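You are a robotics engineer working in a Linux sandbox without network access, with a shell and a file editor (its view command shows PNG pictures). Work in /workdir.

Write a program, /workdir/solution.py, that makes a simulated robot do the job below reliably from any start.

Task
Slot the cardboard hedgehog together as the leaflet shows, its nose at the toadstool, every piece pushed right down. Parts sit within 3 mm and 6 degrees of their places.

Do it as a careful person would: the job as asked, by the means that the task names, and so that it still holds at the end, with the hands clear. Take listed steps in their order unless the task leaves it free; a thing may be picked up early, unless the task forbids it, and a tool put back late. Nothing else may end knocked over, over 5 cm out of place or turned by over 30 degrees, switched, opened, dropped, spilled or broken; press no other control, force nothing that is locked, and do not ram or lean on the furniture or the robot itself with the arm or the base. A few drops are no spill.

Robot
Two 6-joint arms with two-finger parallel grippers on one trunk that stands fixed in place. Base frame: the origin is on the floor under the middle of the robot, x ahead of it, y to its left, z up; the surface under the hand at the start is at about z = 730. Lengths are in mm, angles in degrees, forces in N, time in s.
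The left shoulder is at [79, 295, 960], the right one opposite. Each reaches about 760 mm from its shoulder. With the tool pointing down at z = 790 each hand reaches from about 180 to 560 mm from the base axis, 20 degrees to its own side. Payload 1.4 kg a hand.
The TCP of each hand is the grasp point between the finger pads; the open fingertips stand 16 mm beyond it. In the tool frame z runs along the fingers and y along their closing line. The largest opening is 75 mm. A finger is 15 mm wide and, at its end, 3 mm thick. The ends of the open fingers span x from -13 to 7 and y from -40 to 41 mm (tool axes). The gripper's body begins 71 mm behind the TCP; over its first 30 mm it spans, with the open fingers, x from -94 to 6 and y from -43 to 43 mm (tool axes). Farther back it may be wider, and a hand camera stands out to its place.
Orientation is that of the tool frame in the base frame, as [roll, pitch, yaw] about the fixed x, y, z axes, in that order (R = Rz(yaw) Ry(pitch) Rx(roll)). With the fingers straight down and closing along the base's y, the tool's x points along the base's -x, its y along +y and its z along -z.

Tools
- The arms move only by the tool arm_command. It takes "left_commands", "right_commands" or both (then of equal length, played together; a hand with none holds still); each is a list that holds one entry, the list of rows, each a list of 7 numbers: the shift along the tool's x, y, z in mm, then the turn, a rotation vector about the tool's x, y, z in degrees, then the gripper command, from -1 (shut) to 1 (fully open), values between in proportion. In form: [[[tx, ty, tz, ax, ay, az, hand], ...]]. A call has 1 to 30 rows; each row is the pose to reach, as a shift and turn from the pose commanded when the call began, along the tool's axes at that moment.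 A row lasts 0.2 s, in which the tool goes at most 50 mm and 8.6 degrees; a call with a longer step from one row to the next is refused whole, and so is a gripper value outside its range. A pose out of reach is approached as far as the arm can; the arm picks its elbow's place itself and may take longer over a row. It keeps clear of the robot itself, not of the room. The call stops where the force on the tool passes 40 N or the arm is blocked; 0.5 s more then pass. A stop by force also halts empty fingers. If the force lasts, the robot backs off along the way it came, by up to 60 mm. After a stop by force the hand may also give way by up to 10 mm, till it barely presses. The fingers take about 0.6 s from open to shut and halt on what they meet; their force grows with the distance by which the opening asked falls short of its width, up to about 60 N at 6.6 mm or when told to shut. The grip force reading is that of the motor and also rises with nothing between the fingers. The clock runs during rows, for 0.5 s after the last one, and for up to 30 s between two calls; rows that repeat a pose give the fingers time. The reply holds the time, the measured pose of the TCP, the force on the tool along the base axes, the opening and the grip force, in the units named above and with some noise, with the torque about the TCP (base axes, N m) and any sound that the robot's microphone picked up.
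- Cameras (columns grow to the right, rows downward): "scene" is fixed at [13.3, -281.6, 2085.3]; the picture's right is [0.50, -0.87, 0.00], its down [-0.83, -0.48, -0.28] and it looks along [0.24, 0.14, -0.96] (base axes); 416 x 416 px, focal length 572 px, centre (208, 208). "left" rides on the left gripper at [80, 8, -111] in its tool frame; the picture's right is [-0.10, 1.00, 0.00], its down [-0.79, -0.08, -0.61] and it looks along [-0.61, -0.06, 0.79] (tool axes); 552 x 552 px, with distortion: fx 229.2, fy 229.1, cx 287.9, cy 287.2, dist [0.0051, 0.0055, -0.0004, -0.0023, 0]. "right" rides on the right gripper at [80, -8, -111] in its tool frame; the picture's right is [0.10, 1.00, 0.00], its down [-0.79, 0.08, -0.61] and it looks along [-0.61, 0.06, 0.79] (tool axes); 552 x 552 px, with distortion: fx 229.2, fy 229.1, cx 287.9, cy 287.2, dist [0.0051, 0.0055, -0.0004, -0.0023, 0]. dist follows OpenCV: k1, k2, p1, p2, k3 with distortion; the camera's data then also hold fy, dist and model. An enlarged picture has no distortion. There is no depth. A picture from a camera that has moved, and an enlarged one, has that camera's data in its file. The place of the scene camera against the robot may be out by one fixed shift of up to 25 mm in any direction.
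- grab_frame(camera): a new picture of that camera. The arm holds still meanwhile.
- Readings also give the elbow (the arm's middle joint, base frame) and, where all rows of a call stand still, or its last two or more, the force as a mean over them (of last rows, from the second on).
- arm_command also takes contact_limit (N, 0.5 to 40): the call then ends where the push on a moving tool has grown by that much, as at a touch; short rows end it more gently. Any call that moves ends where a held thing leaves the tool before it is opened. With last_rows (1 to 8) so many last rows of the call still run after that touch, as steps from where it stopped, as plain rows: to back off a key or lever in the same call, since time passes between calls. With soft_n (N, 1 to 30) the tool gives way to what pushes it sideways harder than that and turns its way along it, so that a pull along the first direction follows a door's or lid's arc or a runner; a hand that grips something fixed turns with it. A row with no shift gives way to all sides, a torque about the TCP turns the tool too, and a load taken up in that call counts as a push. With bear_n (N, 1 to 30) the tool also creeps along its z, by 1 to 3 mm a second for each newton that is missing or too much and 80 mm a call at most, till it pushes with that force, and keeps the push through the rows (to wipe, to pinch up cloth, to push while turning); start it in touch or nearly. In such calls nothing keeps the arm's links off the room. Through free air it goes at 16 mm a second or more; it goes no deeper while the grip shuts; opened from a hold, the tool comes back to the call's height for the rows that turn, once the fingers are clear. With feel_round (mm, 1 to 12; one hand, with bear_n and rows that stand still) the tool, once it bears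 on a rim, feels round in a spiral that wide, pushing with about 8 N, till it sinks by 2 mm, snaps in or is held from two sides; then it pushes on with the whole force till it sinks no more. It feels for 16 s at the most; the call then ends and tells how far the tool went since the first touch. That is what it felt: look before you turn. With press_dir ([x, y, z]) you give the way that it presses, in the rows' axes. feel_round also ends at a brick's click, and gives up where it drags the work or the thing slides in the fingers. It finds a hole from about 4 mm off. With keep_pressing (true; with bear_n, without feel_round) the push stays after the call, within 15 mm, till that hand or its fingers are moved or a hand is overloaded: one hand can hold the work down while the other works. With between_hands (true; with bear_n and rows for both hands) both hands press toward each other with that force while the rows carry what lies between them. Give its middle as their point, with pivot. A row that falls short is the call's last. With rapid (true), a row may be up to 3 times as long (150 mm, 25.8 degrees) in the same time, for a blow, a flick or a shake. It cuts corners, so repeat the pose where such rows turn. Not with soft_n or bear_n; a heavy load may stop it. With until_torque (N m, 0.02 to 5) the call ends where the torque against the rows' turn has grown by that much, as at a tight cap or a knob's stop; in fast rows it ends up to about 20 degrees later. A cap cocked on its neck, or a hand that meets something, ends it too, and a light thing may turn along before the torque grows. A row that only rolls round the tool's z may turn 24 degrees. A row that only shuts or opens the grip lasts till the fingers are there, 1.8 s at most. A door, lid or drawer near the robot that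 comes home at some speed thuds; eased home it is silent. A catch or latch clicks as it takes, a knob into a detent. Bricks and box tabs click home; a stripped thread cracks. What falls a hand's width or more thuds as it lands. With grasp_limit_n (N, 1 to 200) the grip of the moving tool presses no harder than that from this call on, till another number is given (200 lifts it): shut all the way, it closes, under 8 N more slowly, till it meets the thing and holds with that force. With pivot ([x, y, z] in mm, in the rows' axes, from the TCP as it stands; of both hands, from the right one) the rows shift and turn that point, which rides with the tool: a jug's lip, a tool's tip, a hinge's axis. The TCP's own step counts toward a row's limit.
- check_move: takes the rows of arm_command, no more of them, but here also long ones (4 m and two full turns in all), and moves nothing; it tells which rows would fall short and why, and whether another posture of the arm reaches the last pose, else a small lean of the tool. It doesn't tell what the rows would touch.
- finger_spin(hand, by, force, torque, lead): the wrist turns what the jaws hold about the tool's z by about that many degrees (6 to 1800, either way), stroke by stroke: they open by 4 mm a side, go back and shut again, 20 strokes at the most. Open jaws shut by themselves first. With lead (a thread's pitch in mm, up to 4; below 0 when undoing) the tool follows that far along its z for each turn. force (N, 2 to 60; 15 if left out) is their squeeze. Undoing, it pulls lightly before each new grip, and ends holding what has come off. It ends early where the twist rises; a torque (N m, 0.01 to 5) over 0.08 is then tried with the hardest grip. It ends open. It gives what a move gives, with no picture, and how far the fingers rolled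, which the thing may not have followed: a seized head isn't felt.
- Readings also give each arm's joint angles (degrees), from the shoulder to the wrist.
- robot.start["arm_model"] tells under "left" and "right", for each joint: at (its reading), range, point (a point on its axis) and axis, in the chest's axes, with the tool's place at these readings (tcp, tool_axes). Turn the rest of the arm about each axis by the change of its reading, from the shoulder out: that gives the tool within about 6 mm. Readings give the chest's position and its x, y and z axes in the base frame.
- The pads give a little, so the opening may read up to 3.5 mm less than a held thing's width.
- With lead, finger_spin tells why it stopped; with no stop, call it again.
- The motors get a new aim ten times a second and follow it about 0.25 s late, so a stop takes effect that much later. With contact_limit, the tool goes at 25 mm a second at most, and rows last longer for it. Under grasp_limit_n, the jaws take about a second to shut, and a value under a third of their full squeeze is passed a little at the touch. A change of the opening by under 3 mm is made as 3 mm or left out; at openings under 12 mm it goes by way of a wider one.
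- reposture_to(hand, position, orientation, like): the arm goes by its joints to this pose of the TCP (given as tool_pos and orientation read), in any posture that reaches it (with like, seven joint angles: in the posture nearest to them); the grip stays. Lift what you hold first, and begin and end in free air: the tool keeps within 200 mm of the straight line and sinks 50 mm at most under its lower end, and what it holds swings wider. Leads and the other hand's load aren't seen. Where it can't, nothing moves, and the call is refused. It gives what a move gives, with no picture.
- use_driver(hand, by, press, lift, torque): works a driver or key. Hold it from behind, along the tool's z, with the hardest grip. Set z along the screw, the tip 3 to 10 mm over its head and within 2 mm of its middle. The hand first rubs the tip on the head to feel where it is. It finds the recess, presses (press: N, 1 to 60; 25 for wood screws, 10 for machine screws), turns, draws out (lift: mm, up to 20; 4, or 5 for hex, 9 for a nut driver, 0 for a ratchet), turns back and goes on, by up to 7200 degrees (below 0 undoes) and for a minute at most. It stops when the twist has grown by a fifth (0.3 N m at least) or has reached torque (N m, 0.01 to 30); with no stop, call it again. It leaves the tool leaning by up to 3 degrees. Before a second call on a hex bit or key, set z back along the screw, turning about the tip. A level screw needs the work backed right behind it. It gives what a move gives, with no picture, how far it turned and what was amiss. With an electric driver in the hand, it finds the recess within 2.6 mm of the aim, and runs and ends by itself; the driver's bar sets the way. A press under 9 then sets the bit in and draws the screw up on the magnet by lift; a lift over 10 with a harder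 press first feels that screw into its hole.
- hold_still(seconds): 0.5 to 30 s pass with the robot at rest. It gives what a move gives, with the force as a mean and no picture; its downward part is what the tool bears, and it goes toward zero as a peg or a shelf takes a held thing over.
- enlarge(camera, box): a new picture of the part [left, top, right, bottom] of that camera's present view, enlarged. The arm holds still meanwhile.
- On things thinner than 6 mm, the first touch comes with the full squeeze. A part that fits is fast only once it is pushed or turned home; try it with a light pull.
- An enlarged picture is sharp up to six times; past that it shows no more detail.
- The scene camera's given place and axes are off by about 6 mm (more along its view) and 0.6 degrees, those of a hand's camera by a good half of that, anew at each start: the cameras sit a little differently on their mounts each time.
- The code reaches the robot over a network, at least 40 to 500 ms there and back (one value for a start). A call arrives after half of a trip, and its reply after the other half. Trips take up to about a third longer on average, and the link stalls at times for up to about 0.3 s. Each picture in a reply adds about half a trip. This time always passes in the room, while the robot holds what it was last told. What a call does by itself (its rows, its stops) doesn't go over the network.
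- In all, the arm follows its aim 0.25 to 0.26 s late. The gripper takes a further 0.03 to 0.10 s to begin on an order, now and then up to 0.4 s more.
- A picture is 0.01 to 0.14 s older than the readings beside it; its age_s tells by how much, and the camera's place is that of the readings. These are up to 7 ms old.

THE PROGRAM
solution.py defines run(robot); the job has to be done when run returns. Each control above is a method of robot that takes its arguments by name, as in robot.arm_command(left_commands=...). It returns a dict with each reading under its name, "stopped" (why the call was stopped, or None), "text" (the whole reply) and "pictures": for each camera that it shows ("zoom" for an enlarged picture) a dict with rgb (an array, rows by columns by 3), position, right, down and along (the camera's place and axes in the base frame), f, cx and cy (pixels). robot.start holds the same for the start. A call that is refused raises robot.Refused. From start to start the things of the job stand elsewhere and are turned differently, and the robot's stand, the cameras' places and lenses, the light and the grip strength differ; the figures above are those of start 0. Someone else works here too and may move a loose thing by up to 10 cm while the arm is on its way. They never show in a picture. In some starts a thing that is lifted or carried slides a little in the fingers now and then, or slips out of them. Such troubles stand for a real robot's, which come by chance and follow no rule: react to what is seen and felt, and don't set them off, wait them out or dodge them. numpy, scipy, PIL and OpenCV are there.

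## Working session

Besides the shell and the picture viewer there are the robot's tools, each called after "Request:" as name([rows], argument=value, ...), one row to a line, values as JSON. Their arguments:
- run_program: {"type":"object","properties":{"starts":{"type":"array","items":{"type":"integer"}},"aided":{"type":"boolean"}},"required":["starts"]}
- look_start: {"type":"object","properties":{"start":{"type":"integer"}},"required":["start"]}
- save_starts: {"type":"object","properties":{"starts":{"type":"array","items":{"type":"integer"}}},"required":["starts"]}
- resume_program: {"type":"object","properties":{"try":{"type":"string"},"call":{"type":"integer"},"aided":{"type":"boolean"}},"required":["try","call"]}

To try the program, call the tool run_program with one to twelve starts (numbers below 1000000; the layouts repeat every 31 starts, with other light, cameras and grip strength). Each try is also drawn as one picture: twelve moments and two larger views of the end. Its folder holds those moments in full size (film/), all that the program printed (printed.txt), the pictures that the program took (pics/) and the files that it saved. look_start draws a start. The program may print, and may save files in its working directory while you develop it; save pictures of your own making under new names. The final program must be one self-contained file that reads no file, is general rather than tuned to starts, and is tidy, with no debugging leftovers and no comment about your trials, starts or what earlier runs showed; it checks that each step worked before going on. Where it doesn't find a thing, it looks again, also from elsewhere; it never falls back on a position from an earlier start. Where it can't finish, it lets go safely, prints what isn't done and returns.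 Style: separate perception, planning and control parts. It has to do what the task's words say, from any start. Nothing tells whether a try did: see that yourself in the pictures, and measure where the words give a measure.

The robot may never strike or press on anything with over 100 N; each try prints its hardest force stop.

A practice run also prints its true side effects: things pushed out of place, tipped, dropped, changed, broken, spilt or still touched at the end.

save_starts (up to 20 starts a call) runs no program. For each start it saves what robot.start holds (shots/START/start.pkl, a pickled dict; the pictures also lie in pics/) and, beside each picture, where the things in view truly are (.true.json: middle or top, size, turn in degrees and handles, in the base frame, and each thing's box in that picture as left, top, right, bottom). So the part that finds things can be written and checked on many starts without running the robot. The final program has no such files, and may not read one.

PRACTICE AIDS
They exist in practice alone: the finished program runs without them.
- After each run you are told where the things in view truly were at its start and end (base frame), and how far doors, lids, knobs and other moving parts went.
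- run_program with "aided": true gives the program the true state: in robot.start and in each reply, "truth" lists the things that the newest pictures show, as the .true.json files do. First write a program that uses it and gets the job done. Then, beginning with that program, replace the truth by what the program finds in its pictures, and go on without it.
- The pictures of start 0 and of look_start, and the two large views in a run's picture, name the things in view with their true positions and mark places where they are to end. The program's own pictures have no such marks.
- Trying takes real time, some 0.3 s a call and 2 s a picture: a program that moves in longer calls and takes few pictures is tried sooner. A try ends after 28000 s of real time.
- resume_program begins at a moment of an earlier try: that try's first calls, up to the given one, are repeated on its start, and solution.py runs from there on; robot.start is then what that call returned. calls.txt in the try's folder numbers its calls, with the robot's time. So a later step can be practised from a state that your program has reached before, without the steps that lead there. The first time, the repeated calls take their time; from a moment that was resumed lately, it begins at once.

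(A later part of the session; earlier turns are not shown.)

```bash
cd /workdir && cat dev/c1_geom.py dev/c2_kit.py
```

```text
"""Slots the cardboard hedgehog together on its plinth, in the order of the leaflet.

Lengths are in mm, angles in degrees, forces in N. Poses are 4x4 matrices in the kit frame: its
origin lies on the mat under the middle of the plinth, y points to the nose and z up.
"""
from collections import namedtuple
from itertools import permutations

import cv2
import numpy as np
from scipy.ndimage import gaussian_filter1d
from scipy.spatial.transform import Rotation

# ======================================================================================
# Geometry
# ======================================================================================


def turn(vector):
    """The rotation matrix of a rotation vector."""
    return cv2.Rodrigues(np.radians(np.asarray(vector, float)))[0]


def turn_of(matrix):
    """The rotation vector of a rotation matrix, or of each in a stack."""
    return Rotation.from_matrix(matrix.reshape(-1, 3, 3)).as_rotvec(degrees=True).reshape(matrix.shape[:-1])


def pose(position=(0, 0, 0), rotation=(0, 0, 0)):
    """A pose from a position and a rotation vector or matrix."""
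    rotation = np.asarray(rotation, float)
    result = np.eye(4)
    result[:3, :3] = turn(rotation) if rotation.ndim == 1 else rotation
    result[:3, 3] = position
    return result


def squared_up(matrix):
    """The rotation nearest to a matrix of rounded numbers."""
    u, _, v = np.linalg.svd(np.asarray(matrix, float))
    return u @ v


def inverse(a):
    return pose(-a[:3, :3].T @ a[:3, 3], a[:3, :3].T)


def carry(a, points):
    """Points taken from a pose's frame to the outer one; a stack of poses gives a stack of point sets."""
    shift = a[:3, 3] if a.ndim == 2 else a[..., None, :3, 3]
    return np.asarray(points, float) @ np.swapaxes(a[..., :3, :3], -1, -2) + shift


def nudged(a, step):
    """The pose shifted and turned about its own origin, along the outer frame's axes."""
    return pose(a[:3, 3] + step[:3], turn(step[3:]) @ a[:3, :3])


def raised(a, height):
    return pose((0, 0, height)) @ a


def gap(a, b):
    """The step with which nudged() takes a to b; either may be a stack of poses."""
    rotation = b[..., :3, :3] @ np.swapaxes(a[..., :3, :3], -1, -2)
    return np.concatenate([b[..., :3, 3] - a[..., :3, 3], turn_of(rotation)], -1)


def between(a, b, share):
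    return nudged(a, gap(a, b) * share)


def samples(a, b, spacing, margin):
    """Points along the line from a to b, and its direction at each."""
    a, b = np.asarray(a, float), np.asarray(b, float)
    length = np.linalg.norm(b - a)
    margin = min(margin, 0.35 * length)
    count = max(1, round((length - 2 * margin) / spacing))
    along = margin + (np.arange(count) + 0.5) / count * (length - 2 * margin)
    direction = (b - a) / length
    return a + along[:, None] * direction, np.tile(direction, (count, 1))


def joined(parts):
    return tuple(np.concatenate(column) for column in zip(*parts))


def loop_samples(corners, spacing, margin):
    return joined([samples(a, b, spacing, margin) for a, b in zip(corners, np.roll(corners, -1, 0))])


def rectangle(x, y, half_x, half_y, z):
    return np.array([[x - half_x, y - half_y, z], [x + half_x, y - half_y, z],
                     [x + half_x, y + half_y, z], [x - half_x, y + half_y, z]], float)


class Chain:
    """The kinematics of one arm in the base frame. Joint angles and poses may come in stacks."""

    def __init__(self, start, side):
        model = start["arm_model"][side]
        self.used = [i for i, axis in enumerate(model["axis"]) if np.linalg.norm(axis) > 0.5]
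        chest = pose(start["chest position"], squared_up(np.transpose(start["chest axes"])))
        self.home = np.array(model["at"])[self.used]
        self.limits = np.array(model["range"])[self.used]
        self.tool = chest @ pose(model["tcp"], squared_up(np.transpose(model["tool_axes"])))
        self.points = carry(chest, np.array(model["point"])[self.used])
        axes = np.array(model["axis"])[self.used] @ chest[:3, :3].T
        self.axes = axes / np.linalg.norm(axes, axis=1)[:, None]
        self.twists = np.zeros((6, 4, 4))
        for twist, axis, point in zip(self.twists, self.axes, self.points):
            twist[:3, :3], twist[:3, 3] = np.cross(np.eye(3), axis), np.cross(point, axis)

    def links(self, joints):
        """The tool's pose, and each joint's axis and a point on it."""
        angles = np.radians(joints - self.home)[..., None, None]
        motions = np.eye(4) + np.sin(angles) * self.twists + (1 - np.cos(angles)) * (self.twists @ self.twists)
        for k in range(1, 6):
            motions[..., k, :, :] = motions[..., k - 1, :, :] @ motions[..., k, :, :]
        axes = (motions[..., :3, :3] @ self.axes[..., None])[..., 0]
        points = (motions[..., :3, :3] @ self.points[..., None])[..., 0] + motions[..., :3, 3]
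        return motions[..., 5, :, :] @ self.tool, axes, points

    def forward(self, joints):
        """The tool's pose, and how it moves for a degree of each joint."""
        tool, axes, points = self.links(joints)
        shifts = np.radians(np.cross(axes, tool[..., None, :3, 3] - points))
        return tool, np.swapaxes(np.concatenate([shifts, axes], -1), -1, -2)

    def solve(self, goal, joints, limits):
        """The joint angles within limits that come nearest to a pose, and by how much they miss it."""
        weight = np.array([1, 1, 1, 3, 3, 3.0])
        joints = np.broadcast_to(joints, goal.shape[:-2] + (6,))
        for _ in range(25):
            tool, jacobian = self.forward(joints)
            miss = gap(tool, goal) * weight
            if np.abs(miss).max() < 0.005:
                break
            jacobian = jacobian * weight[:, None]
            pull = (miss[..., None, :] @ jacobian)[..., 0, :]
            stuck = ((joints <= limits[:, 0]) & (pull < 0)) | ((joints >= limits[:, 1]) & (pull > 0))
            damping = np.eye(6) * (0.02 + 1e4 * stuck[..., None])
            step = np.linalg.solve(np.swapaxes(jacobian, -1, -2) @ jacobian + damping, pull[..., None])[..., 0]
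            step *= 20 / np.maximum(np.abs(step).max(-1, keepdims=True), 20)
            joints = np.clip(joints + step, limits[:, 0], limits[:, 1])
        return joints, np.abs(miss).max(-1)
# ======================================================================================
# The kit: shapes of the pieces and where the leaflet puts them
# ======================================================================================

CARD = 5.0
PLINTH_TOP = 18.0
RIB_SLOTS = [80.5 - 23 * k for k in range(9)]
LEG_SLOTS = [46.0, -69.0]
NOSE_SLOT = 123.0
FLANK_SIDE = 11.0
TOADSTOOL_SLOT = (-46.0, 112.0)
FINGER_FACE = 6.5
FINGER_OUTLINE = [(1.0, 12.3), (2.3, 12.3), (7.3, -14.5), (17.9, -40)]


class Slab:
    """A flat shape: an outline in its x-z plane, counter-clockwise, with a thickness along its y."""

    def __init__(self, outline, thickness=CARD):
        self.outline = np.array(outline, float)
        self.half = thickness / 2
        (left, bottom), (right, top) = self.outline.min(0), self.outline.max(0)
        self.low, self.high = np.array([left, -self.half, bottom]), np.array([right, self.half, top])
        self._corner = np.array([left, bottom]) - 15
        mask = np.zeros(np.ceil([2 * (top - bottom) + 60, 2 * (right - left) + 60]).astype(int), np.uint8)
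        cv2.fillPoly(mask, [np.round((self.outline - self._corner) * 32).astype(np.int32)], 1, shift=4)
        self._distance = (cv2.distanceTransform(1 - mask, cv2.DIST_L2, 5) - cv2.distanceTransform(mask, cv2.DIST_L2, 5)) / 2

    def beside(self, points):
        """How far points lie outside the outline (negative inside), exact up to 15 mm."""
        return read_at(self._distance, (points[..., ::2] - self._corner) * 2)

    def distance(self, points):
        return np.maximum(self.beside(points), np.abs(points[..., 1]) - self.half)

    def rim_points(self, spacing):
        """Points around the outline, in the middle plane."""
        corners = np.insert(self.outline, 1, 0, axis=1)
        return np.r_[corners, loop_samples(corners, spacing, 0)[0]]

    def face_points(self, spacing, margin):
        """A lattice of points in the middle plane, at least 'margin' inside the outline."""
        x, z = np.meshgrid(np.arange(self.low[0], self.high[0], spacing), np.arange(self.low[2], self.high[2], spacing))
        points = np.stack([x.ravel(), 0 * x.ravel(), z.ravel()], 1)
        return points[self.beside(points) < -margin]


def block(length, thickness, height):
    return Slab([(-length / 2, 0), (length / 2, 0), (length / 2, height), (-length / 2, height)], thickness)


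def slot(x, mouth, end):
    """The corners of a slot with a flared mouth, for an outline that runs counter-clockwise."""
    way = np.sign(end - mouth)
    side = [(5.0, mouth), (2.8, mouth + 4.2 * way), (2.8, end)]
    return [(x - way * dx, z) for dx, z in side] + [(x + way * dx, z) for dx, z in side[::-1]]


def mirrored(half):
    return list(half) + [(-x, z) for x, z in half[::-1] if x > 0]


def arc(x, z, radius, angles):
    return [(x + radius * np.cos(a), z + radius * np.sin(a)) for a in np.radians(angles)]


def rib(radius, notch=()):
    spines = [arc(0, 4, radius - 11 * (k % 2), [10 * k])[0] for k in range(9)]
    return Slab(mirrored(slot(FLANK_SIDE, 0, 16) + [(radius - 10, 0)] + spines + list(notch or [(0, radius - 7)])))


SHAPES = {
    "leg arch": Slab(mirrored([(10, 26), (16, 11), (20, 11), (20, 3.5), (22.2, 0), (37.8, 0), (40, 3.5), (40, 11),
                               (44, 11), (42, 33), (26, 57)] + slot(FLANK_SIDE, 57, 45))),
    "flank": Slab([(-104, 0)] + slot(LEG_SLOTS[1], 0, 12) + slot(LEG_SLOTS[0], 0, 12) + [(100, 0), (134, 16), (134, 26)]
                  + slot(NOSE_SLOT, 26, 18) + [(110, 26), (90, 46)] + [c for y in RIB_SLOTS for c in slot(y, 46, 32)]
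                  + [(-111, 46), (-120, 36), (-120, 14)]),
    "brown rib": rib(74, notch=[(2.8, 69), (2.8, 57)]),
    "red rib": rib(66),
    "orange rib": rib(58),
    "yellow rib": rib(50),
    "nose": Slab(mirrored(slot(FLANK_SIDE, 0, 11) + [(20, 0), (22, 15), (17, 29), (7, 35)])),
    "ears": Slab(mirrored(slot(FLANK_SIDE, 0, 14) + [(24, 0), (28, 22)] + arc(21, 41, 10, np.linspace(-80, 188, 13)))),
    "toadstool": Slab(mirrored([(4.4, 0), (7, 3.5), (7, 11), (9, 11), (6, 33)] + arc(0, 33, 19, np.linspace(0, 90, 7))[:-1] + [(0, 52)])),
    "apple": Slab(mirrored(slot(11.5, 0, 10) + [(21, 0), (21, 6)] + [(28 * x, 27 + 30 * z) for x, z in arc(0, 0, 1, range(-30, 76, 15))]
                           + [(2, 56), (2, 66)])),
}

PLINTH = block(130, 270, PLINTH_TOP)
PLINTH_EDGES = joined([loop_samples(rectangle(0, 0, 65, 135, PLINTH_TOP), 3.5, 10),
                       loop_samples(rectangle(*TOADSTOOL_SLOT, 2.8, 7.25, PLINTH_TOP)[::-1], 2.2, 1.3)]
                      + [loop_samples(rectangle(x, y, 10.25, 2.8, PLINTH_TOP)[::-1], 2.2, 1.3)
                         for x in (-30, 30) for y in LEG_SLOTS])
GRID = joined([samples((x, y, 0.2), (x + 20, y, 0.2), 5.5, 2)
               for x in np.arange(-210.2, 80, 20) for y in np.arange(-340.3, 341, 20)]
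              + [samples((x, y, 0.2), (x, y + 20, 0.2), 5.5, 2)
                 for x in np.arange(-210.2, 91, 20) for y in np.arange(-340.3, 330, 20)])


def unblocked(eye, points, blockers, margin):
    """Which points the eye sees past the blockers, (slab, pose) pairs grown by a margin."""
    free = np.ones(len(points), bool)
    for slab, place in blockers:
        back = inverse(place)
        origin = carry(back, eye)
        rays = carry(back, points) - origin
        rays[np.abs(rays) < 1e-9] = 1e-9
        grown = np.array([margin, max(margin, 0.2 - slab.half), margin])
        a, b = (slab.low - grown - origin) / rays, (slab.high + grown - origin) / rays
        enter, leave = np.maximum(np.minimum(a, b).max(1), 0), np.minimum(np.maximum(a, b).min(1), 1)
        hit = np.flatnonzero((leave > enter) & free)
        if len(hit):
            shares = enter[hit, None] + (leave - enter)[hit, None] * np.linspace(0, 1, 16)
            free[hit] = slab.beside(origin + shares[..., None] * rays[hit, None]).min(1) > margin
    return free


def hand_parts(hand, opening):
    """The gripper as slabs: layers of the two wedge-shaped fingers, and the body."""
    parts = [(slab, hand @ pose((0, sign * (opening / 2 + y), 0))) for slab, y in FINGER_LAYERS for sign in (1, -1)]
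    return parts + [(HAND_BODY, hand)]


def finger_layer(inner, outer, tip):
    return Slab([(7, -72), (7, tip), (tip - 22, tip), (-62, -40), (-62, -72)], outer - inner), (inner + outer) / 2


FINGER_LAYERS = [finger_layer(0, 4, 16), finger_layer(4, 7.5, 4), finger_layer(7.5, 13, -13),
                 finger_layer(13, 21, -26), finger_layer(21, 33, -40)]
HAND_BODY = Slab([(8, -135), (8, -66), (-94, -66), (-94, -135)], 104)



def hand_points(opening):
    """Points all over the fingers, the gripper's body and the camera."""
    points = []
    for z in np.arange(16, -70, -4.0):
        outer = np.interp(-z, [-16, 9, 19, 31, 45, 70], [3, 7, 12, 18, 27, 36])
        for x in np.linspace(max(z - 22, -62), 7, 4 + int(16 - z) // 6):
            points += [(x, sign * (opening / 2 + y), z) for sign in (1, -1) for y in (0, outer)]
    for slab in (HAND_BODY, HAND_CAMERA):
        lattice = np.stack(np.meshgrid(*np.linspace(slab.low, slab.high, 8).T), -1).reshape(-1, 3)
        points += list(lattice[((lattice == slab.low) | (lattice == slab.high)).any(1)])
    return np.array(points)


HAND_CAMERA = Slab([(104, -150), (104, -94), (8, -94), (8, -150)], 64)
HOLDERS = {name: block({"leg arch": 80, "flank": 180}.get(name, min(60, 2 * shape.high[0] - 8)), 18, 13)
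           for name, shape in SHAPES.items()}

Seat = namedtuple("Seat", "name pose depth")


def seat(name, x, y, z, depth, yaw=0):
    """A piece's place in the hedgehog, and how deep it has to be pushed down to get there."""
    return Seat(name, pose((x, y, z), (0, 0, yaw)), depth)


LEAFLET = ([[seat("leg arch", 0, y, 7, 11) for y in LEG_SLOTS],
            [seat("flank", x, 0, 40, 24, 90) for x in (FLANK_SIDE, -FLANK_SIDE)]]
           + [[seat(colour + " rib", 0, RIB_SLOTS[k], 56, 30) for k in (4 - out, 5 + out)]
              for out, colour in enumerate(("brown", "red", "orange", "yellow"))]
           + [[seat("nose", 0, NOSE_SLOT, 47, 19)], [seat("ears", 0, RIB_SLOTS[0], 58, 28)],
              [seat("toadstool", *TOADSTOOL_SLOT, 7, 11, 90)], [seat("apple", 0, -23, 103, 26, 90)]])
```

```bash
cd /workdir && cat dev/c3_see.py
```

```text
# ======================================================================================
# Perception
# ======================================================================================


class View:
    """A picture with its lens; 'pose' is where the camera stood in the kit frame."""

    def __init__(self, picture):
        self.rgb = np.asarray(picture["rgb"], np.float32)
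        axes = np.transpose([picture["right"], picture["down"], picture["along"]])
        self.reported = pose(picture["position"], squared_up(axes))
        self.pose = self.reported
        self.focal = np.array([picture["f"], picture.get("fy", picture["f"])])
        self.centre = np.array([picture["cx"], picture["cy"]]) - 0.5
        self.distortion = np.array(picture.get("dist", np.zeros(5)), float)
        self.size = np.array(self.rgb.shape[1::-1])
        self.smooth = cv2.GaussianBlur(self.rgb, (0, 0), 1.2)

    def project(self, points, camera=None):
        """The pixels of points, and whether they lie in front of the lens."""
        local = carry(inverse(self.pose if camera is None else camera), points)
        depth = np.maximum(local[..., 2], 1.0)
        x, y = local[..., 0] / depth, local[..., 1] / depth
        k1, k2, p1, p2, k3 = self.distortion
        r2 = np.minimum(x * x + y * y, 6.0)
        radial = 1 + r2 * (k1 + r2 * (k2 + r2 * k3))
        bent = np.stack([x * radial + 2 * p1 * x * y + p2 * (r2 + 2 * x * x),
                         y * radial + p1 * (r2 + 2 * y * y) + 2 * p2 * x * y], -1)
        return bent * self.focal + self.centre, (local[..., 2] > 20) & (r2 < 4.5)

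    def inside(self, pixels, margin):
        return ((pixels > margin) & (pixels < self.size - 1 - margin)).all(-1)


def read_at(image, pixels):
    """The image's values at an array of pixels."""
    flat = np.asarray(pixels, np.float32).reshape(-1, 2)
    grid = np.zeros((len(flat) // 256 + 1, 256, 2), np.float32)
    grid.reshape(-1, 2)[:len(flat)] = flat
    values = cv2.remap(image, grid, None, cv2.INTER_LINEAR, borderMode=cv2.BORDER_REPLICATE)
    return values.reshape(-1, *image.shape[2:])[:len(flat)].reshape(pixels.shape[:-1] + image.shape[2:])


class Probes:
    """Colour profiles across projected edge samples; their offsets grow towards the edge's left."""
    PAD = 10

    def __init__(self, view, points, directions, reach, along=2):
        pixels, ahead = view.project(points)
        tangent = view.project(points + 0.1 * directions)[0] - pixels
        tangent /= np.linalg.norm(tangent, axis=1)[:, None] + 1e-9
        self.index = np.flatnonzero(ahead & view.inside(pixels, reach + 3))
        self.points, self.pixels, tangent = points[self.index], pixels[self.index], tangent[self.index]
        self.normal = tangent[:, ::-1] * [1, -1]
        half = int(np.ceil(2 * reach)) + self.PAD
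        self.offsets = np.arange(-half, half + 1) / 2
        across = self.pixels[:, None] + self.offsets[:, None] * self.normal[:, None]
        self.colours = np.mean([read_at(view.rgb, across + k * tangent[:, None]) for k in range(-along, along + 1)], 0)

    @staticmethod
    def slope(profiles):
        return 2 * gaussian_filter1d(profiles, 2.0, axis=1, order=1, mode="nearest")

    def best(self, score, peak):
        """The pixel of each profile's highest score, centred on the top of 'peak' there, and that score."""
        rows = np.arange(len(score))
        at = score[:, self.PAD:-self.PAD].argmax(1) + self.PAD
        strength = np.where((at > self.PAD) & (at < len(self.offsets) - self.PAD - 1), score[rows, at], 0)
        for _ in range(2):
            at = at + np.stack([peak[rows, at + k] for k in (-1, 0, 1)]).argmax(0) - 1
        before, top, after = (peak[rows, at + k] for k in (-1, 0, 1))
        fine = np.clip(0.5 * (before - after) / np.minimum(before - 2 * top + after, -1e-9), -1, 1)
        return self.pixels + (self.offsets[at] + 0.5 * fine)[:, None] * self.normal, strength

    def steps(self):
        """Steps from dark to bright."""
        green = self.colours[..., 1]
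        slope = self.slope(green) / (green.mean(1, keepdims=True) + 15)
        return self.best(slope, slope)

    def lines(self):
        """Thin bright lines."""
        bright = self.colours.sum(2)
        slope = self.slope(bright) / (bright.mean(1, keepdims=True) + 20)
        ridge = -2 * np.gradient(slope, axis=1)
        return self.best(ridge - 0.5 * np.abs(slope), ridge)

    def borders(self, colour, shading):
        """Places where a material of this colour ends; 'shading' weighs a change of brightness."""
        change = self.slope(self.colours) / (0.5 * (colour + self.colours.mean(1, keepdims=True)) + 15)
        change = colour_size(change, shading)
        member = np.exp(-0.5 * (colour_size(np.log((self.colours + 15) / (colour + 15)), shading) / 0.16) ** 2)
        return self.best((np.roll(member, -5, 1) - np.roll(member, 5, 1)) * np.sqrt(change), change)


def colour_size(change, shading):
    """The size of a relative change of colour, with the change of brightness weighted apart."""
    level = change.mean(-1)
    return np.sqrt(((change - level[..., None]) ** 2).sum(-1) + (shading * level) ** 2)


def robust_fit(residuals, count, scale, spread, start=None, rounds=5):
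    """Gauss-Newton with a Cauchy loss of the given scale, held to zero by priors of the given spread.
    Gives the parameters, the residuals and the parameters' covariance."""
    x = np.zeros(count) if start is None else np.array(start, float)
    prior = np.diag(1 / np.square(spread)) if np.ndim(spread) == 1 else np.linalg.inv(spread)
    r = residuals(x)
    jacobian = np.stack([(residuals(x + 0.01 * unit) - r) / 0.01 for unit in np.eye(count)], 1)
    for _ in range(rounds):
        weighted = jacobian.T / (1 + (r / scale) ** 2) / scale ** 2
        information = weighted @ jacobian + prior
        x = x - np.linalg.solve(information, weighted @ r + prior @ x)
        r = residuals(x)
    return x, r, np.linalg.inv(information)


def is_plinth(rgb):
    red, green, blue = np.moveaxis(rgb, -1, 0)
    return (green > 1.2 * red) & (green > 1.45 * blue) & (green > 45)


def is_mat(rgb):
    red, green, blue = np.moveaxis(rgb, -1, 0)
    return (green > 1.1 * red) & (blue > 0.85 * red) & (green < 1.6 * blue) & (green > 20)


Fix = namedtuple("Fix", "plinth spread rim grid")


def slid(place, step):
    """A pose shifted by step[:2] on the mat and turned by step[2]."""
    return nudged(place, np.array([step[0], step[1], 0, 0, 0, step[2]]))


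def locate_camera(view, doubt, plinth, spread, blockers):
    """Fits the view's pose to the mat's grid and the plinth's edges, and the plinth's pose along with it.
    The view may be out by 'doubt' mm on the mat, the plinth by the standard errors 'spread' (x, y, turn).
    Gives the plinth's pose and spread, and the counts of (expected, well fitting) samples on its rim and the grid."""
    guess, eye = view.pose, view.pose[:3, 3]
    rim = [a[unblocked(eye, carry(plinth, PLINTH_EDGES[0]), blockers, 1.5 + spread[0])] for a in PLINTH_EDGES]
    near = np.linalg.norm(GRID[0] - eye, axis=1) < min(1.7 * view.focal[0], 520)
    near[near] = unblocked(eye, GRID[0][near], [*blockers, (PLINTH, plinth)], 2.5)
    grid = [a[near] for a in GRID]
    to_pixels = view.focal[0] / max(eye[2], 150)
    reaches = [r for r in (30, 18, 10, 6, 3.5) if r < 1.6 * doubt + 3 * spread[0]] + [2.2, 1.3]
    priors = np.r_[np.array([1, 1, 1, 0.25, 0.25, 0.25]) * max(doubt, 2) / 3, spread]
    step = np.zeros(9)
    for reach in reaches:
        place = slid(plinth, step[6:])
        edges = Probes(view, carry(place, rim[0]), rim[1] @ place[:3, :3].T, max(reach * to_pixels, 2))
        found, strength = edges.steps()
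        good = (strength > 0.035) & is_plinth(read_at(view.smooth, found + 3 * edges.normal))
        on_rim, seen = rim[0][edges.index][good], [(found[good], edges.normal[good])]
        wanted = slice(None) if min(reach, doubt) < 9 else slice(0)
        lines = Probes(view, grid[0][wanted], grid[1][wanted], max(min(reach, doubt, 6) * to_pixels, 2))
        found, strength = lines.lines()
        on_mat = is_mat(read_at(view.smooth, found + 2 * lines.normal)) & is_mat(read_at(view.smooth, found - 2 * lines.normal))
        good = (strength > 0.008) & on_mat
        on_grid = lines.points[good]
        found, normal = joined(seen + [(found[good], lines.normal[good])])
        step, r, covariance = robust_fit(
            lambda s: ((view.project(np.r_[carry(slid(plinth, s[6:]), on_rim), on_grid], nudged(guess, s[:6]))[0] - found) * normal).sum(1),
            9, max(0.3, reach * to_pixels / 7), priors, step)
        view.pose = nudged(guess, step[:6])
    fits = np.abs(r) < 0.6
    return Fix(slid(plinth, step[6:]), np.sqrt(np.diag(covariance)[6:]),
               (len(edges.index), fits[:len(on_rim)].sum()), (on_mat.sum(), fits[len(on_rim):].sum()))


def finger_edges(opening):
    """Samples on the outer outlines of both fingers, as a hand's own camera sees them."""
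    parts = []
    for sign in (1, -1):
        corners = [(FINGER_FACE, sign * (opening / 2 + y), z) for y, z in FINGER_OUTLINE][::sign]
        parts += [samples(a, b, spacing, 0.1 * np.linalg.norm(np.subtract(a, b)))
                  for a, b, spacing in zip(corners, corners[1:], (0.15, 1.2, 1.2)[::sign])]
    return joined(parts)


def locate_fingers(shots, guess):
    """The hand's pose in its camera's frame, from pictures of the fingers at known openings."""
    step, spread = np.zeros(6), np.array([4, 4, 4, 0.4, 0.4, 0.4])
    for reach in (9, 5, 2.5, 1.2, 0.8):
        seen = []
        for view, opening in shots:
            view.pose = inverse(nudged(guess, step))
            points, directions = finger_edges(opening)
            pixels = reach * view.focal[0] / 145
            probes = Probes(view, points, directions, pixels, along=1)
            found, strength = probes.steps()
            good = strength > 0.03
            seen.append((view, probes.points[good], found[good], probes.normal[good]))
        step, r, _ = robust_fit(
            lambda s: np.concatenate([((view.project(points, inverse(nudged(guess, s)))[0] - found) * normal).sum(1)
                                      for view, points, found, normal in seen]),
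            6, max(0.5, pixels / 5), spread, step)
    return nudged(guess, step), np.sum(np.abs(r) < 1.0) / sum(len(finger_edges(w)[0]) for _, w in shots)


def piece_edges(slab, eye, spacing):
    """The outline samples of a piece as an eye in its frame sees them, the material on their left:
    those that bound its near face, and those that bound its cut edge against the background."""
    near = 1.0 if eye[1] > 0 else -1.0
    corners = np.insert(slab.outline, 1, 0, axis=1)
    ahead = np.roll(corners, -1, 0) - corners
    facing = (np.cross(ahead, (0, -1, 0)) * (eye - corners)).sum(1) > 0
    front, back = np.array([0, near * slab.half, 0]), np.array([0, -near * slab.half, 0])
    face, cut = [], []
    for k, (a, b) in enumerate(zip(corners, corners + ahead)):
        if abs(eye[1]) > slab.half + 2:
            face.append(samples(a + front, b + front, spacing, 0.7))
        elif facing[k]:
            cut.append(samples(b + front, a + front, spacing, 0.7))
        if facing[k]:
            cut.append(samples(a + back, b + back, spacing, 0.7))
        if facing[k] != facing[k - 1] and np.cross(ahead[k - 1], ahead[k])[1] < 0:
            ends = (a + front, a + back) if facing[k] else (a + back, a + front)
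            cut.append(samples(*ends, 0.8, 0.8))
    result = []
    for parts in (face, cut):
        points, directions = joined(parts) if parts else (np.zeros((0, 3)), np.zeros((0, 3)))
        towards = (eye - points) / np.linalg.norm(eye - points, axis=1)[:, None]
        clear = unblocked(eye, points + 1.5 * towards, [(slab, np.eye(4))], -0.3)
        clear &= np.linalg.norm(np.cross(directions, towards), axis=1) > 0.3
        result.append((points[clear], -near * directions[clear]))
    return result


def material_colour(view, points, directions, inset):
    """The typical colour a little way in from edge samples."""
    probes = Probes(view, points, directions, inset, along=0)
    if len(probes.points) < 4:
        return None
    return np.median(read_at(view.smooth, probes.pixels + inset * probes.normal), axis=0)


def locate_piece(slab, sights, guess, spread):
    """Fits a piece's pose to its outline in pictures, given as (view, blockers) pairs. 'spread' tells how
    far it may be from the guess, along and about its own axes through its middle.
    Gives the pose, its standard errors and the share of the expected outline found in each picture."""
    middle = pose((slab.low + slab.high) / 2)
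    placed = lambda s: guess @ middle @ pose(s[:3], s[3:]) @ inverse(middle)
    size = np.linalg.norm(slab.high - slab.low) / 2
    doubt = 2.5 * (max(spread[:3]) + size * np.radians(max(spread[3:])))
    step, covariance = np.zeros(6), np.diag(np.square(spread))
    for reach in [r for r in (16, 10, 6, 3.5, 2.2) if r < doubt] + [1.4, 0.9, 0.9]:
        place, seen, expected = placed(step), [], []
        for number, (view, blockers) in enumerate(sights):
            eye = carry(inverse(place), view.pose[:3, 3])
            distance = np.linalg.norm(eye - middle[:3, 3])
            to_pixels = view.focal[0] / distance
            slant = abs(eye[1]) / distance
            expected.append(0)
            for (points, directions), is_face in zip(piece_edges(slab, eye, max(1.5, 3 / to_pixels)), (True, False)):
                width = 2 * slab.half * np.sqrt(1 - slant ** 2) if not is_face else 30 * slant
                if width * to_pixels < 4 or (not is_face and reach > 4 and slant > 0.3):
                    continue
                world, along = carry(place, points), directions @ place[:3, :3].T
                free = unblocked(view.pose[:3, 3], world, blockers, 1.0)
                colour = material_colour(view, world[free], along[free], min(width / 2, max(3.0, reach)) * to_pixels)
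                if colour is None:
                    continue
                pixels = max(2.0, (reach if slant > 0.3 else min(reach, 2.2)) * to_pixels)
                probes = Probes(view, world[free], along[free], pixels, along=1)
                found, strength = probes.borders(colour, 0.45 if is_face else 0.15)
                good = strength > 0.06
                expected[-1] += len(good)
                weight = 1 / max(0.4, pixels / 5, 0.15 * to_pixels)
                seen.append((view, points[free][probes.index][good], found[good], weight * probes.normal[good], number))
        if sum(len(s[1]) for s in seen) < 10:
            return guess, np.array(spread, float), [0.0] * len(sights)
        step, r, covariance = robust_fit(
            lambda s: np.concatenate([((view.project(carry(placed(s), points))[0] - found) * normal).sum(1)
                                      for view, points, found, normal, _ in seen]),
            6, 1.0, np.array(spread, float), step)
    source = np.concatenate([np.full(len(s[1]), s[4]) for s in seen])
    shares = [np.sum(np.abs(r[source == k]) < 2) / max(count, 10) for k, count in enumerate(expected)]
    locate_piece.last = seen, r
    return placed(step), np.sqrt(np.diag(covariance)), shares
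```

```bash
cd /workdir && cat dev/c4_plan.py dev/c5_arm.py
```

```text
# ======================================================================================
# Planning
# ======================================================================================

DOWN = np.diag([-1.0, 1, -1])
PAD = np.array([(x, 0, z) for x in (-4.5, 0.5, 5.5) for z in (15, 11, 7, 4)])
OPEN_TO_TAKE, OPEN_TO_LEAVE = 22.0, 12.0
FAR = 15.0

Plan = namedtuple("Plan", "score piece seat arm grip")


def facing(position, yaw=0.0, tilt=0.0):
    """A hand that points down, tilted forward by 'tilt' towards the heading 'yaw'."""
    return pose(position, turn((0, 0, yaw)) @ turn((0, -tilt, 0)) @ DOWN)


def clearance(points, things):
    """How far each set of points in a stack keeps from the mat and the things, up to FAR."""
    result = np.minimum(points[..., 2], FAR)
    flat, nearest = points.reshape(-1, 3), result.reshape(-1)
    for slab, place in things:
        corners = carry(place, np.stack(np.meshgrid(*zip(slab.low - FAR, slab.high + FAR)), -1).reshape(-1, 3))
        near = np.flatnonzero(flat[:, 2] < corners[:, 2].max())
        near = near[((flat[near] > corners.min(0)) & (flat[near] < corners.max(0))).all(1)]
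        nearest[near] = np.minimum(nearest[near], slab.distance(carry(inverse(place), flat[near])))
    return result.min(-1)


def arms_gap(arm, joints, other, other_joints):
    """For each posture of one arm, the least distance to any of the other arm's postures."""
    (a, a_radii), (b, b_radii) = arm.balls(joints), other.balls(other_joints)
    b, b_radii = b.reshape(-1, 3), np.tile(b_radii, b.size // 3 // len(b_radii))
    return (np.linalg.norm(a[..., None, :] - b, axis=-1) - a_radii[:, None] - b_radii).min((-1, -2))


def grips_on(shape, tilts):
    """Hand poses in a piece's frame with the pads just fully on its faces, and how awkward each is."""
    middle = shape.face_points(2, 0).mean(0)
    offsets = np.array([0, -1, 1, -2, 2, -3, 3]) * (4 if shape.high[0] < 100 else 14)
    depths = np.arange(-140.0, 10)
    grips, costs = [], []
    for yaw in (0, 180):
        for tilt in tilts:
            through = facing(middle, yaw, tilt)
            for offset in offsets:
                pads = PAD + np.stack([0 * depths + offset, 0 * depths, depths], 1)[:, None]
                covered = (shape.beside(carry(through, pads)) < -0.3).all(1)
                if covered.any():
                    grips.append(through @ pose((offset, 0, depths[covered.argmax()] + 1)))
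                    aside = abs(carry(grips[-1], PAD.mean(0))[0] - middle[0])
                    costs.append(0.04 * abs(tilt - 10) + 6 * aside / shape.high[0])
    return np.array(grips), np.array(costs)


def plan_fitting(piece, seat, plinth, arms, things):
    """The best arm and grip to take a piece from where it stands to a seat, either way round if it is symmetric."""
    grips, costs = grips_on(piece.shape, range(-20, 56, 5))
    room_to_take = clearance(carry(piece.pose @ grips, hand_points(OPEN_TO_TAKE)), things)
    ways = [seat] if seat.name == "flank" else [seat, seat._replace(pose=seat.pose @ pose(rotation=(0, 0, 180)))]
    plans = [Plan(-np.inf, piece, seat, None, None)]
    for way in ways:
        target = plinth @ way.pose
        room = np.minimum(room_to_take, clearance(carry(target @ grips, hand_points(OPEN_TO_LEAVE)), things))
        usable = np.flatnonzero(room > 0.5)
        stations = [piece.pose, raised(piece.pose, 35), target, raised(target, seat.depth + 15)]
        swing = np.linalg.norm(gap(piece.pose, target)[3:])
        for arm in arms if len(usable) else ():
            ease = arm.posture(np.array(stations)[:, None] @ grips[usable])[1].min(0)
            across = max(0, -arm.outward * (arm.calibration.kit @ piece.pose)[1, 3])
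            score = np.minimum(ease, 15) + ease / 50 + 2 * np.minimum(room[usable], 3.5) - costs[usable] - swing / 90 - across / 40
            plans.append(Plan(score.max(), piece, way, arm, grips[usable[score.argmax()]]))
    return max(plans, key=lambda plan: plan.score)


def plan_step(pieces, seats, arms, scene):
    """Shares out the pieces of one step of the leaflet among its seats."""
    table = {}
    for k, seat in enumerate(seats):
        earlier = [(SHAPES[s.name], scene.plinth @ s.pose) for s in seats[:k]]
        for piece in pieces:
            table[piece, k] = plan_fitting(piece, seat, scene.plinth, arms, scene.things(but=piece) + earlier)
    choices = [[table[piece, k] for k, piece in enumerate(order)] for order in permutations(pieces, min(len(pieces), len(seats)))]
    return max(choices, key=lambda plans: min(p.score for p in plans) + 0.1 * sum(p.score for p in plans))


def joint_path(corners, spacing=3.0):
    """Postures in even steps from the first corner through the others."""
    path = [corners[0]]
    for a, b in zip(corners, corners[1:]):
        count = int(np.ceil(np.abs(b - a).max() / spacing))
        path += [a + (b - a) * k / count for k in range(1, count + 1)]


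def plan_route(arm, goal, body, things, other):
    """A way through joint space to the posture 'goal' that keeps the points 'body', which ride on the hand,
    clear of the things, and the arm clear of the other one. None if there is no such way."""
    ends = np.array([arm.joints, goal])
    hands = arm.hand_at(ends)
    end_room = clearance(carry(hands, body), things)
    least_gap = min(25, arms_gap(arm, ends, other, other.joints).min() - 5)
    best = None
    for height in [-np.inf, *range(90, 331, 30)]:
        lifts = np.maximum(height - hands[:, 2, 3], 0)
        above = arm.posture(np.array([raised(hand, lift) for hand, lift in zip(hands, lifts)]), ends)[0]
        path = joint_path([ends[0], *above, goal], 1.5)
        along = arm.hand_at(path)
        apart = np.linalg.norm(along[:, None, :2, 3] - hands[:, :2, 3], axis=-1)
        wanted = np.minimum(FAR - 1, (end_room - 1.5 + 0.2 * apart).min(1))
        lack = max((wanted - clearance(carry(along, body), things)).max(), least_gap - arms_gap(arm, path, other, other.joints).min())
        if lack <= 0:
            return path
        if lack < 6 and (best is None or lack < best[0]):
            best = lack, path


def looking_at(point, heading, elevation, distance):
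    """The hand whose camera sees a point in the clear part of its picture, beside the fingers."""
    hand = facing((0, 0, 0), heading, 90 - elevation - 12)
    sight = turn((0, 0, heading)) @ turn((0, elevation, 0))[:, 0]
    hand[:3, 3] = point - distance * sight - hand[:3, :3] @ (80, 0, -111)
    return hand


def plan_posts(arm, subjects, things, other, other_postures):
    """Postures from which an arm sees the faces of the subjects, (shape, pose, blockers), the best first."""
    middle = np.mean([carry(place, (shape.low + shape.high) / 2) for shape, place, _ in subjects], 0)
    hands = np.array([looking_at(middle, heading, elevation, distance)
                      for heading in range(-120, 121, 15) for elevation in (35, 45, 55) for distance in (270, 350)])
    postures, ease = arm.posture(hands)
    room = arms_gap(arm, postures, other, other_postures)
    usable = (ease > 5) & (room > 20) & (hands[:, 2, 3] > 150)
    posts = []
    for hand, posture, free in zip(hands[usable], postures[usable], room[usable]):
        if clearance(carry(hand, hand_points(0)), things) < FAR:
            continue
        eye = carry(hand, (80, 0, -111))
        worth = []
        for shape, place, blockers in subjects:
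            local = carry(inverse(place), eye)
            rim = shape.rim_points(8) + (0, np.sign(local[1]) * shape.half, 0)
            slant = abs(local[1]) / np.linalg.norm(local)
            worth.append(np.sqrt(unblocked(eye, carry(place, rim), blockers, 0.5).mean()) * min(slant, 0.6) / 0.6)
        cost = np.linalg.norm(eye - middle) / 1500 + np.abs(posture - arm.joints).max() / 600 + max(60 - free, 0) / 200
        posts.append((min(worth) + 0.3 * np.mean(worth) - cost, posture))
    return [posture for _, posture in sorted(posts, key=lambda post: -post[0])]


# ======================================================================================
# Control: one arm
# ======================================================================================


class Trouble(Exception):
    """A step did not work."""


class Calibration:
    """Where an arm's camera truly is in the kit frame at given motor angles. The unknowns are the
    joints' offsets, the camera's seat and the kit's place; every located picture refines them."""
    SPREAD = np.array([2, 2, 2, 2, 2, 2, 4, 4, 4, 0.5, 0.5, 0.5, 20, 20, 8, 0.2, 0.2, 4.0])

    def __init__(self, chain, seat, kit):
        self.chain, self.nominal_seat, self.nominal_kit = chain, seat, kit
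        self.sightings = []
        self.values = np.zeros(18)
        self.offsets, self.seat, self.kit = self.unpacked(self.values)

    def unpacked(self, values):
        return values[:6], nudged(self.nominal_seat, values[6:12]), nudged(self.nominal_kit, values[12:])

    def camera(self, joints):
        return inverse(self.kit) @ self.chain.links(joints + self.offsets)[0] @ self.seat

    def joints(self, camera, near, limits):
        """The motor angles that put the camera at a pose, and by how much they miss it."""
        joints, miss = self.chain.solve(self.kit @ camera @ inverse(self.seat), near + self.offsets, limits + self.offsets[:, None])
        return joints - self.offsets, miss

    def learn(self, joints, camera):
        """Refits the model, and lets the camera's seat take up what is left over at this posture."""
        self.sightings = [s for s in self.sightings if np.abs(s[0] - joints).max() > 6][-19:] + [(joints, camera)]
        postures, cameras = map(np.array, zip(*self.sightings))

        def residuals(values):
            offsets, seat, kit = self.unpacked(values)
            return (gap(inverse(kit) @ self.chain.links(postures + offsets)[0] @ seat, cameras) * [1, 1, 1, 5, 5, 5]).ravel()

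        self.values = robust_fit(residuals, 18, 2.0, self.SPREAD, self.values, rounds=3)[0]
        self.offsets, self.seat, self.kit = self.unpacked(self.values)
        self.seat = self.seat @ inverse(self.camera(joints)) @ camera


class Arm:
    """Moves an arm's hand to poses in the kit frame, and takes its pictures."""
    STIFFNESS = np.radians([80, 80, 80, 10, 10, 10]) * 1000
    STICTION = 0.25
    STRAIGHT_ELBOW = 22.0

    def __init__(self, robot, side, kit):
        self.robot, self.side = robot, side
        self.chain = Chain(robot.start, side)
        self.limits = self.chain.limits + [2, -2]
        self.limits[2, 0] = self.STRAIGHT_ELBOW
        self.note(robot.start)
        self.aim, self.width = self.joints, self.opening
        self.lens = View(robot.start["pictures"][side])
        self.mount = inverse(self.tool) @ self.lens.reported
        self.outward = 1 if side == "left" else -1
        self.parking = np.array([-5.0 * self.outward, 0, 105, 60, 90, 0])
        self.heading = np.zeros(6)
        self.calibration = Calibration(self.chain, self.mount, kit)
        self.fingers = inverse(self.mount)

    def note(self, reply):
        rotation = Rotation.from_euler("xyz", reply[self.side + "_orientation"], degrees=True).as_matrix()
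        self.joints = np.array(reply[self.side + "_joint angles"])[self.chain.used]
        self.note_tool(pose(reply[self.side + "_tool_pos"], rotation))
        self.opening = reply[self.side + "_opening"]
        self.force = reply[self.side + "_wrist_force"]

    def note_tool(self, tool):
        self.tool = tool
        self.joints = self.chain.solve(tool, self.joints, self.chain.limits + [-5, 5])[0]

    def hand_at(self, joints):
        return self.calibration.camera(joints) @ self.fingers

    @property
    def hand(self):
        return self.hand_at(self.joints)

    def posture(self, hands, near=None):
        """The joint angles for hand poses, and how many degrees they keep from the limits (negative: out of reach)."""
        if near is None:
            towards = (self.calibration.kit @ hands)[..., :3, 3] - self.chain.points[0]
            near = np.tile([0.0, 40, 80, 45, 90, 0], hands.shape[:-2] + (1,))
            near[..., 0] = -np.degrees(np.arctan2(towards[..., 1], towards[..., 0]))
        joints, miss = self.calibration.joints(hands @ inverse(self.fingers), near, self.limits)
        return joints, np.minimum(joints - self.limits[:, 0], self.limits[:, 1] - joints).min(-1) - miss

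    def balls(self, joints):
        """Spheres that cover the arm in the base frame: centres and radii."""
        tool, _, points = self.chain.links(joints)
        shoulder, elbow, wrist = (points[..., k, None, :] for k in (1, 2, 3))
        shares = np.linspace(0.2, 1, 5)[:, None]
        hand = carry(tool, [(-44, 0, -165), (-44, 0, -100), (65, 0, -120), (-18, 0, -38), (0, 0, 0)])
        centres = np.concatenate([shoulder + shares * (elbow - shoulder), elbow + shares * (wrist - elbow), hand], -2)
        return centres, np.array([45] * 10 + [50, 68, 48, 45, 20])

    def play(self, aims, width=None):
        """Sends the motors through postures, one for each row."""
        self.width = self.width if width is None else width
        for first in range(0, len(aims), 30):
            part = np.array(aims[first:first + 30])
            steps = inverse(self.chain.links(self.aim)[0]) @ self.chain.links(part)[0]
            rows = np.c_[steps[:, :3, 3], turn_of(steps[:, :3, :3]), np.full(len(part), self.width / 37.5 - 1)]
            reply = self.robot.arm_command(**{self.side + "_commands": [rows.tolist()]})
            self.note(reply)
            self.aim = part[-1]
            if reply["stopped"] or np.abs(self.aim - self.joints).max() > 9:
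                print('STOPPED', reply["stopped"], (self.aim - self.joints).round(1), reply['text'][-300:])
                self.aim = self.joints
                raise Trouble(f"the {self.side} arm was stopped")

    def follow(self, postures, width=None, bends=0.0, rest=1):
        """Goes through postures, each aimed a little beyond to overcome the joints' friction."""
        aims, last = [], self.joints
        lead = np.clip(self.aim - self.joints, -self.STICTION, self.STICTION)
        for posture in postures:
            lead = np.clip(lead + 8 * (posture - last), -self.STICTION, self.STICTION)
            aims.append(posture + lead)
            self.heading = np.clip(self.heading + posture - last, -1, 1)
            last = posture
        aims = list(np.array(aims) + bends)
        self.play(self.within_row_limits(aims) + aims[-1:] * rest, width)

    def within_row_limits(self, aims):
        rows, last = [], self.aim
        for aim in aims:
            step = gap(*self.chain.links(np.array([last, aim]))[0])
            count = int(max(np.linalg.norm(step[:3]) / 42, np.linalg.norm(step[3:]) / 7.5)) + 1
            rows += [last + (aim - last) * k / count for k in range(1, count + 1)]
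            last = aim
        return rows

    def trace(self, hands, forces=None, point=None, width=None, rest=1):
        """Takes the hand through poses. It pushes with the forces, through a point fixed to the hand."""
        hands = np.array(hands)
        postures, ease = self.posture(hands, self.joints)
        if ease.min() < -3:
            raise Trouble(f"the {self.side} arm can't reach far enough")
        bends = 0.0
        if forces is not None:
            to_base = self.calibration.kit[:3, :3].T
            forces, levers = np.array(forces, float) @ to_base, hands[:, :3, :3] @ point @ to_base
            wrenches = np.c_[np.degrees(forces), np.cross(levers, forces)]
            bends = (wrenches[:, None] @ self.chain.forward(postures)[1])[:, 0] / self.STIFFNESS
        self.follow(postures, width, bends, rest)

    def move(self, goal, pace=25.0, width=None, rest=1):
        """Moves the hand in a straight line, by 'pace' mm a row."""
        start = self.hand
        step = gap(start, goal)
        count = int(max(np.linalg.norm(step[:3]) / pace, np.linalg.norm(step[3:]) / 6)) + 1
        self.trace([between(start, goal, k / count) for k in range(1, count + 1)], width=width, rest=rest)

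    def travel(self, path, width=None):
        """Runs along a planned route, slowly at both ends."""
        steps = gap(*(self.hand_at(part) for part in (path[:-1], path[1:])))
        length = np.r_[0, np.cumsum(np.maximum(np.linalg.norm(steps[:, :3], axis=1), 5 * np.linalg.norm(steps[:, 3:], axis=1)) + 1e-6)]
        shares = np.linspace(0, 1, int(length[-1] / 22) + 3)[1:]
        marks = length[-1] * (shares - 0.7 * np.sin(2 * np.pi * shares) / (2 * np.pi))
        self.follow(np.stack([np.interp(marks, length, column) for column in path.T], 1), width)

    def grip(self, width):
        self.play([self.aim] * 5, width)

    def picture(self, focus=None):
        """A picture, enlarged on the points 'focus' if given, with the camera's pose as the calibration has it."""
        if focus is None:
            view = View(self.robot.grab_frame(camera=self.side)["pictures"][self.side])
        else:
            pixels, ahead = self.lens.project(focus, self.calibration.camera(self.joints))
            pixels = np.clip(pixels[ahead], 0, self.lens.size)
            half = np.clip(np.ptp(pixels, axis=0).max() / 2 + 12, 46, 170)
            middle = np.clip((pixels.min(0) + pixels.max(0)) / 2, half, self.lens.size - half)
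            view = View(self.robot.enlarge(camera=self.side, box=np.r_[middle - half, middle + half].tolist())["pictures"]["zoom"])
        self.note_tool(view.reported @ inverse(self.mount))
        view.pose = self.calibration.camera(self.joints)
        return view
```

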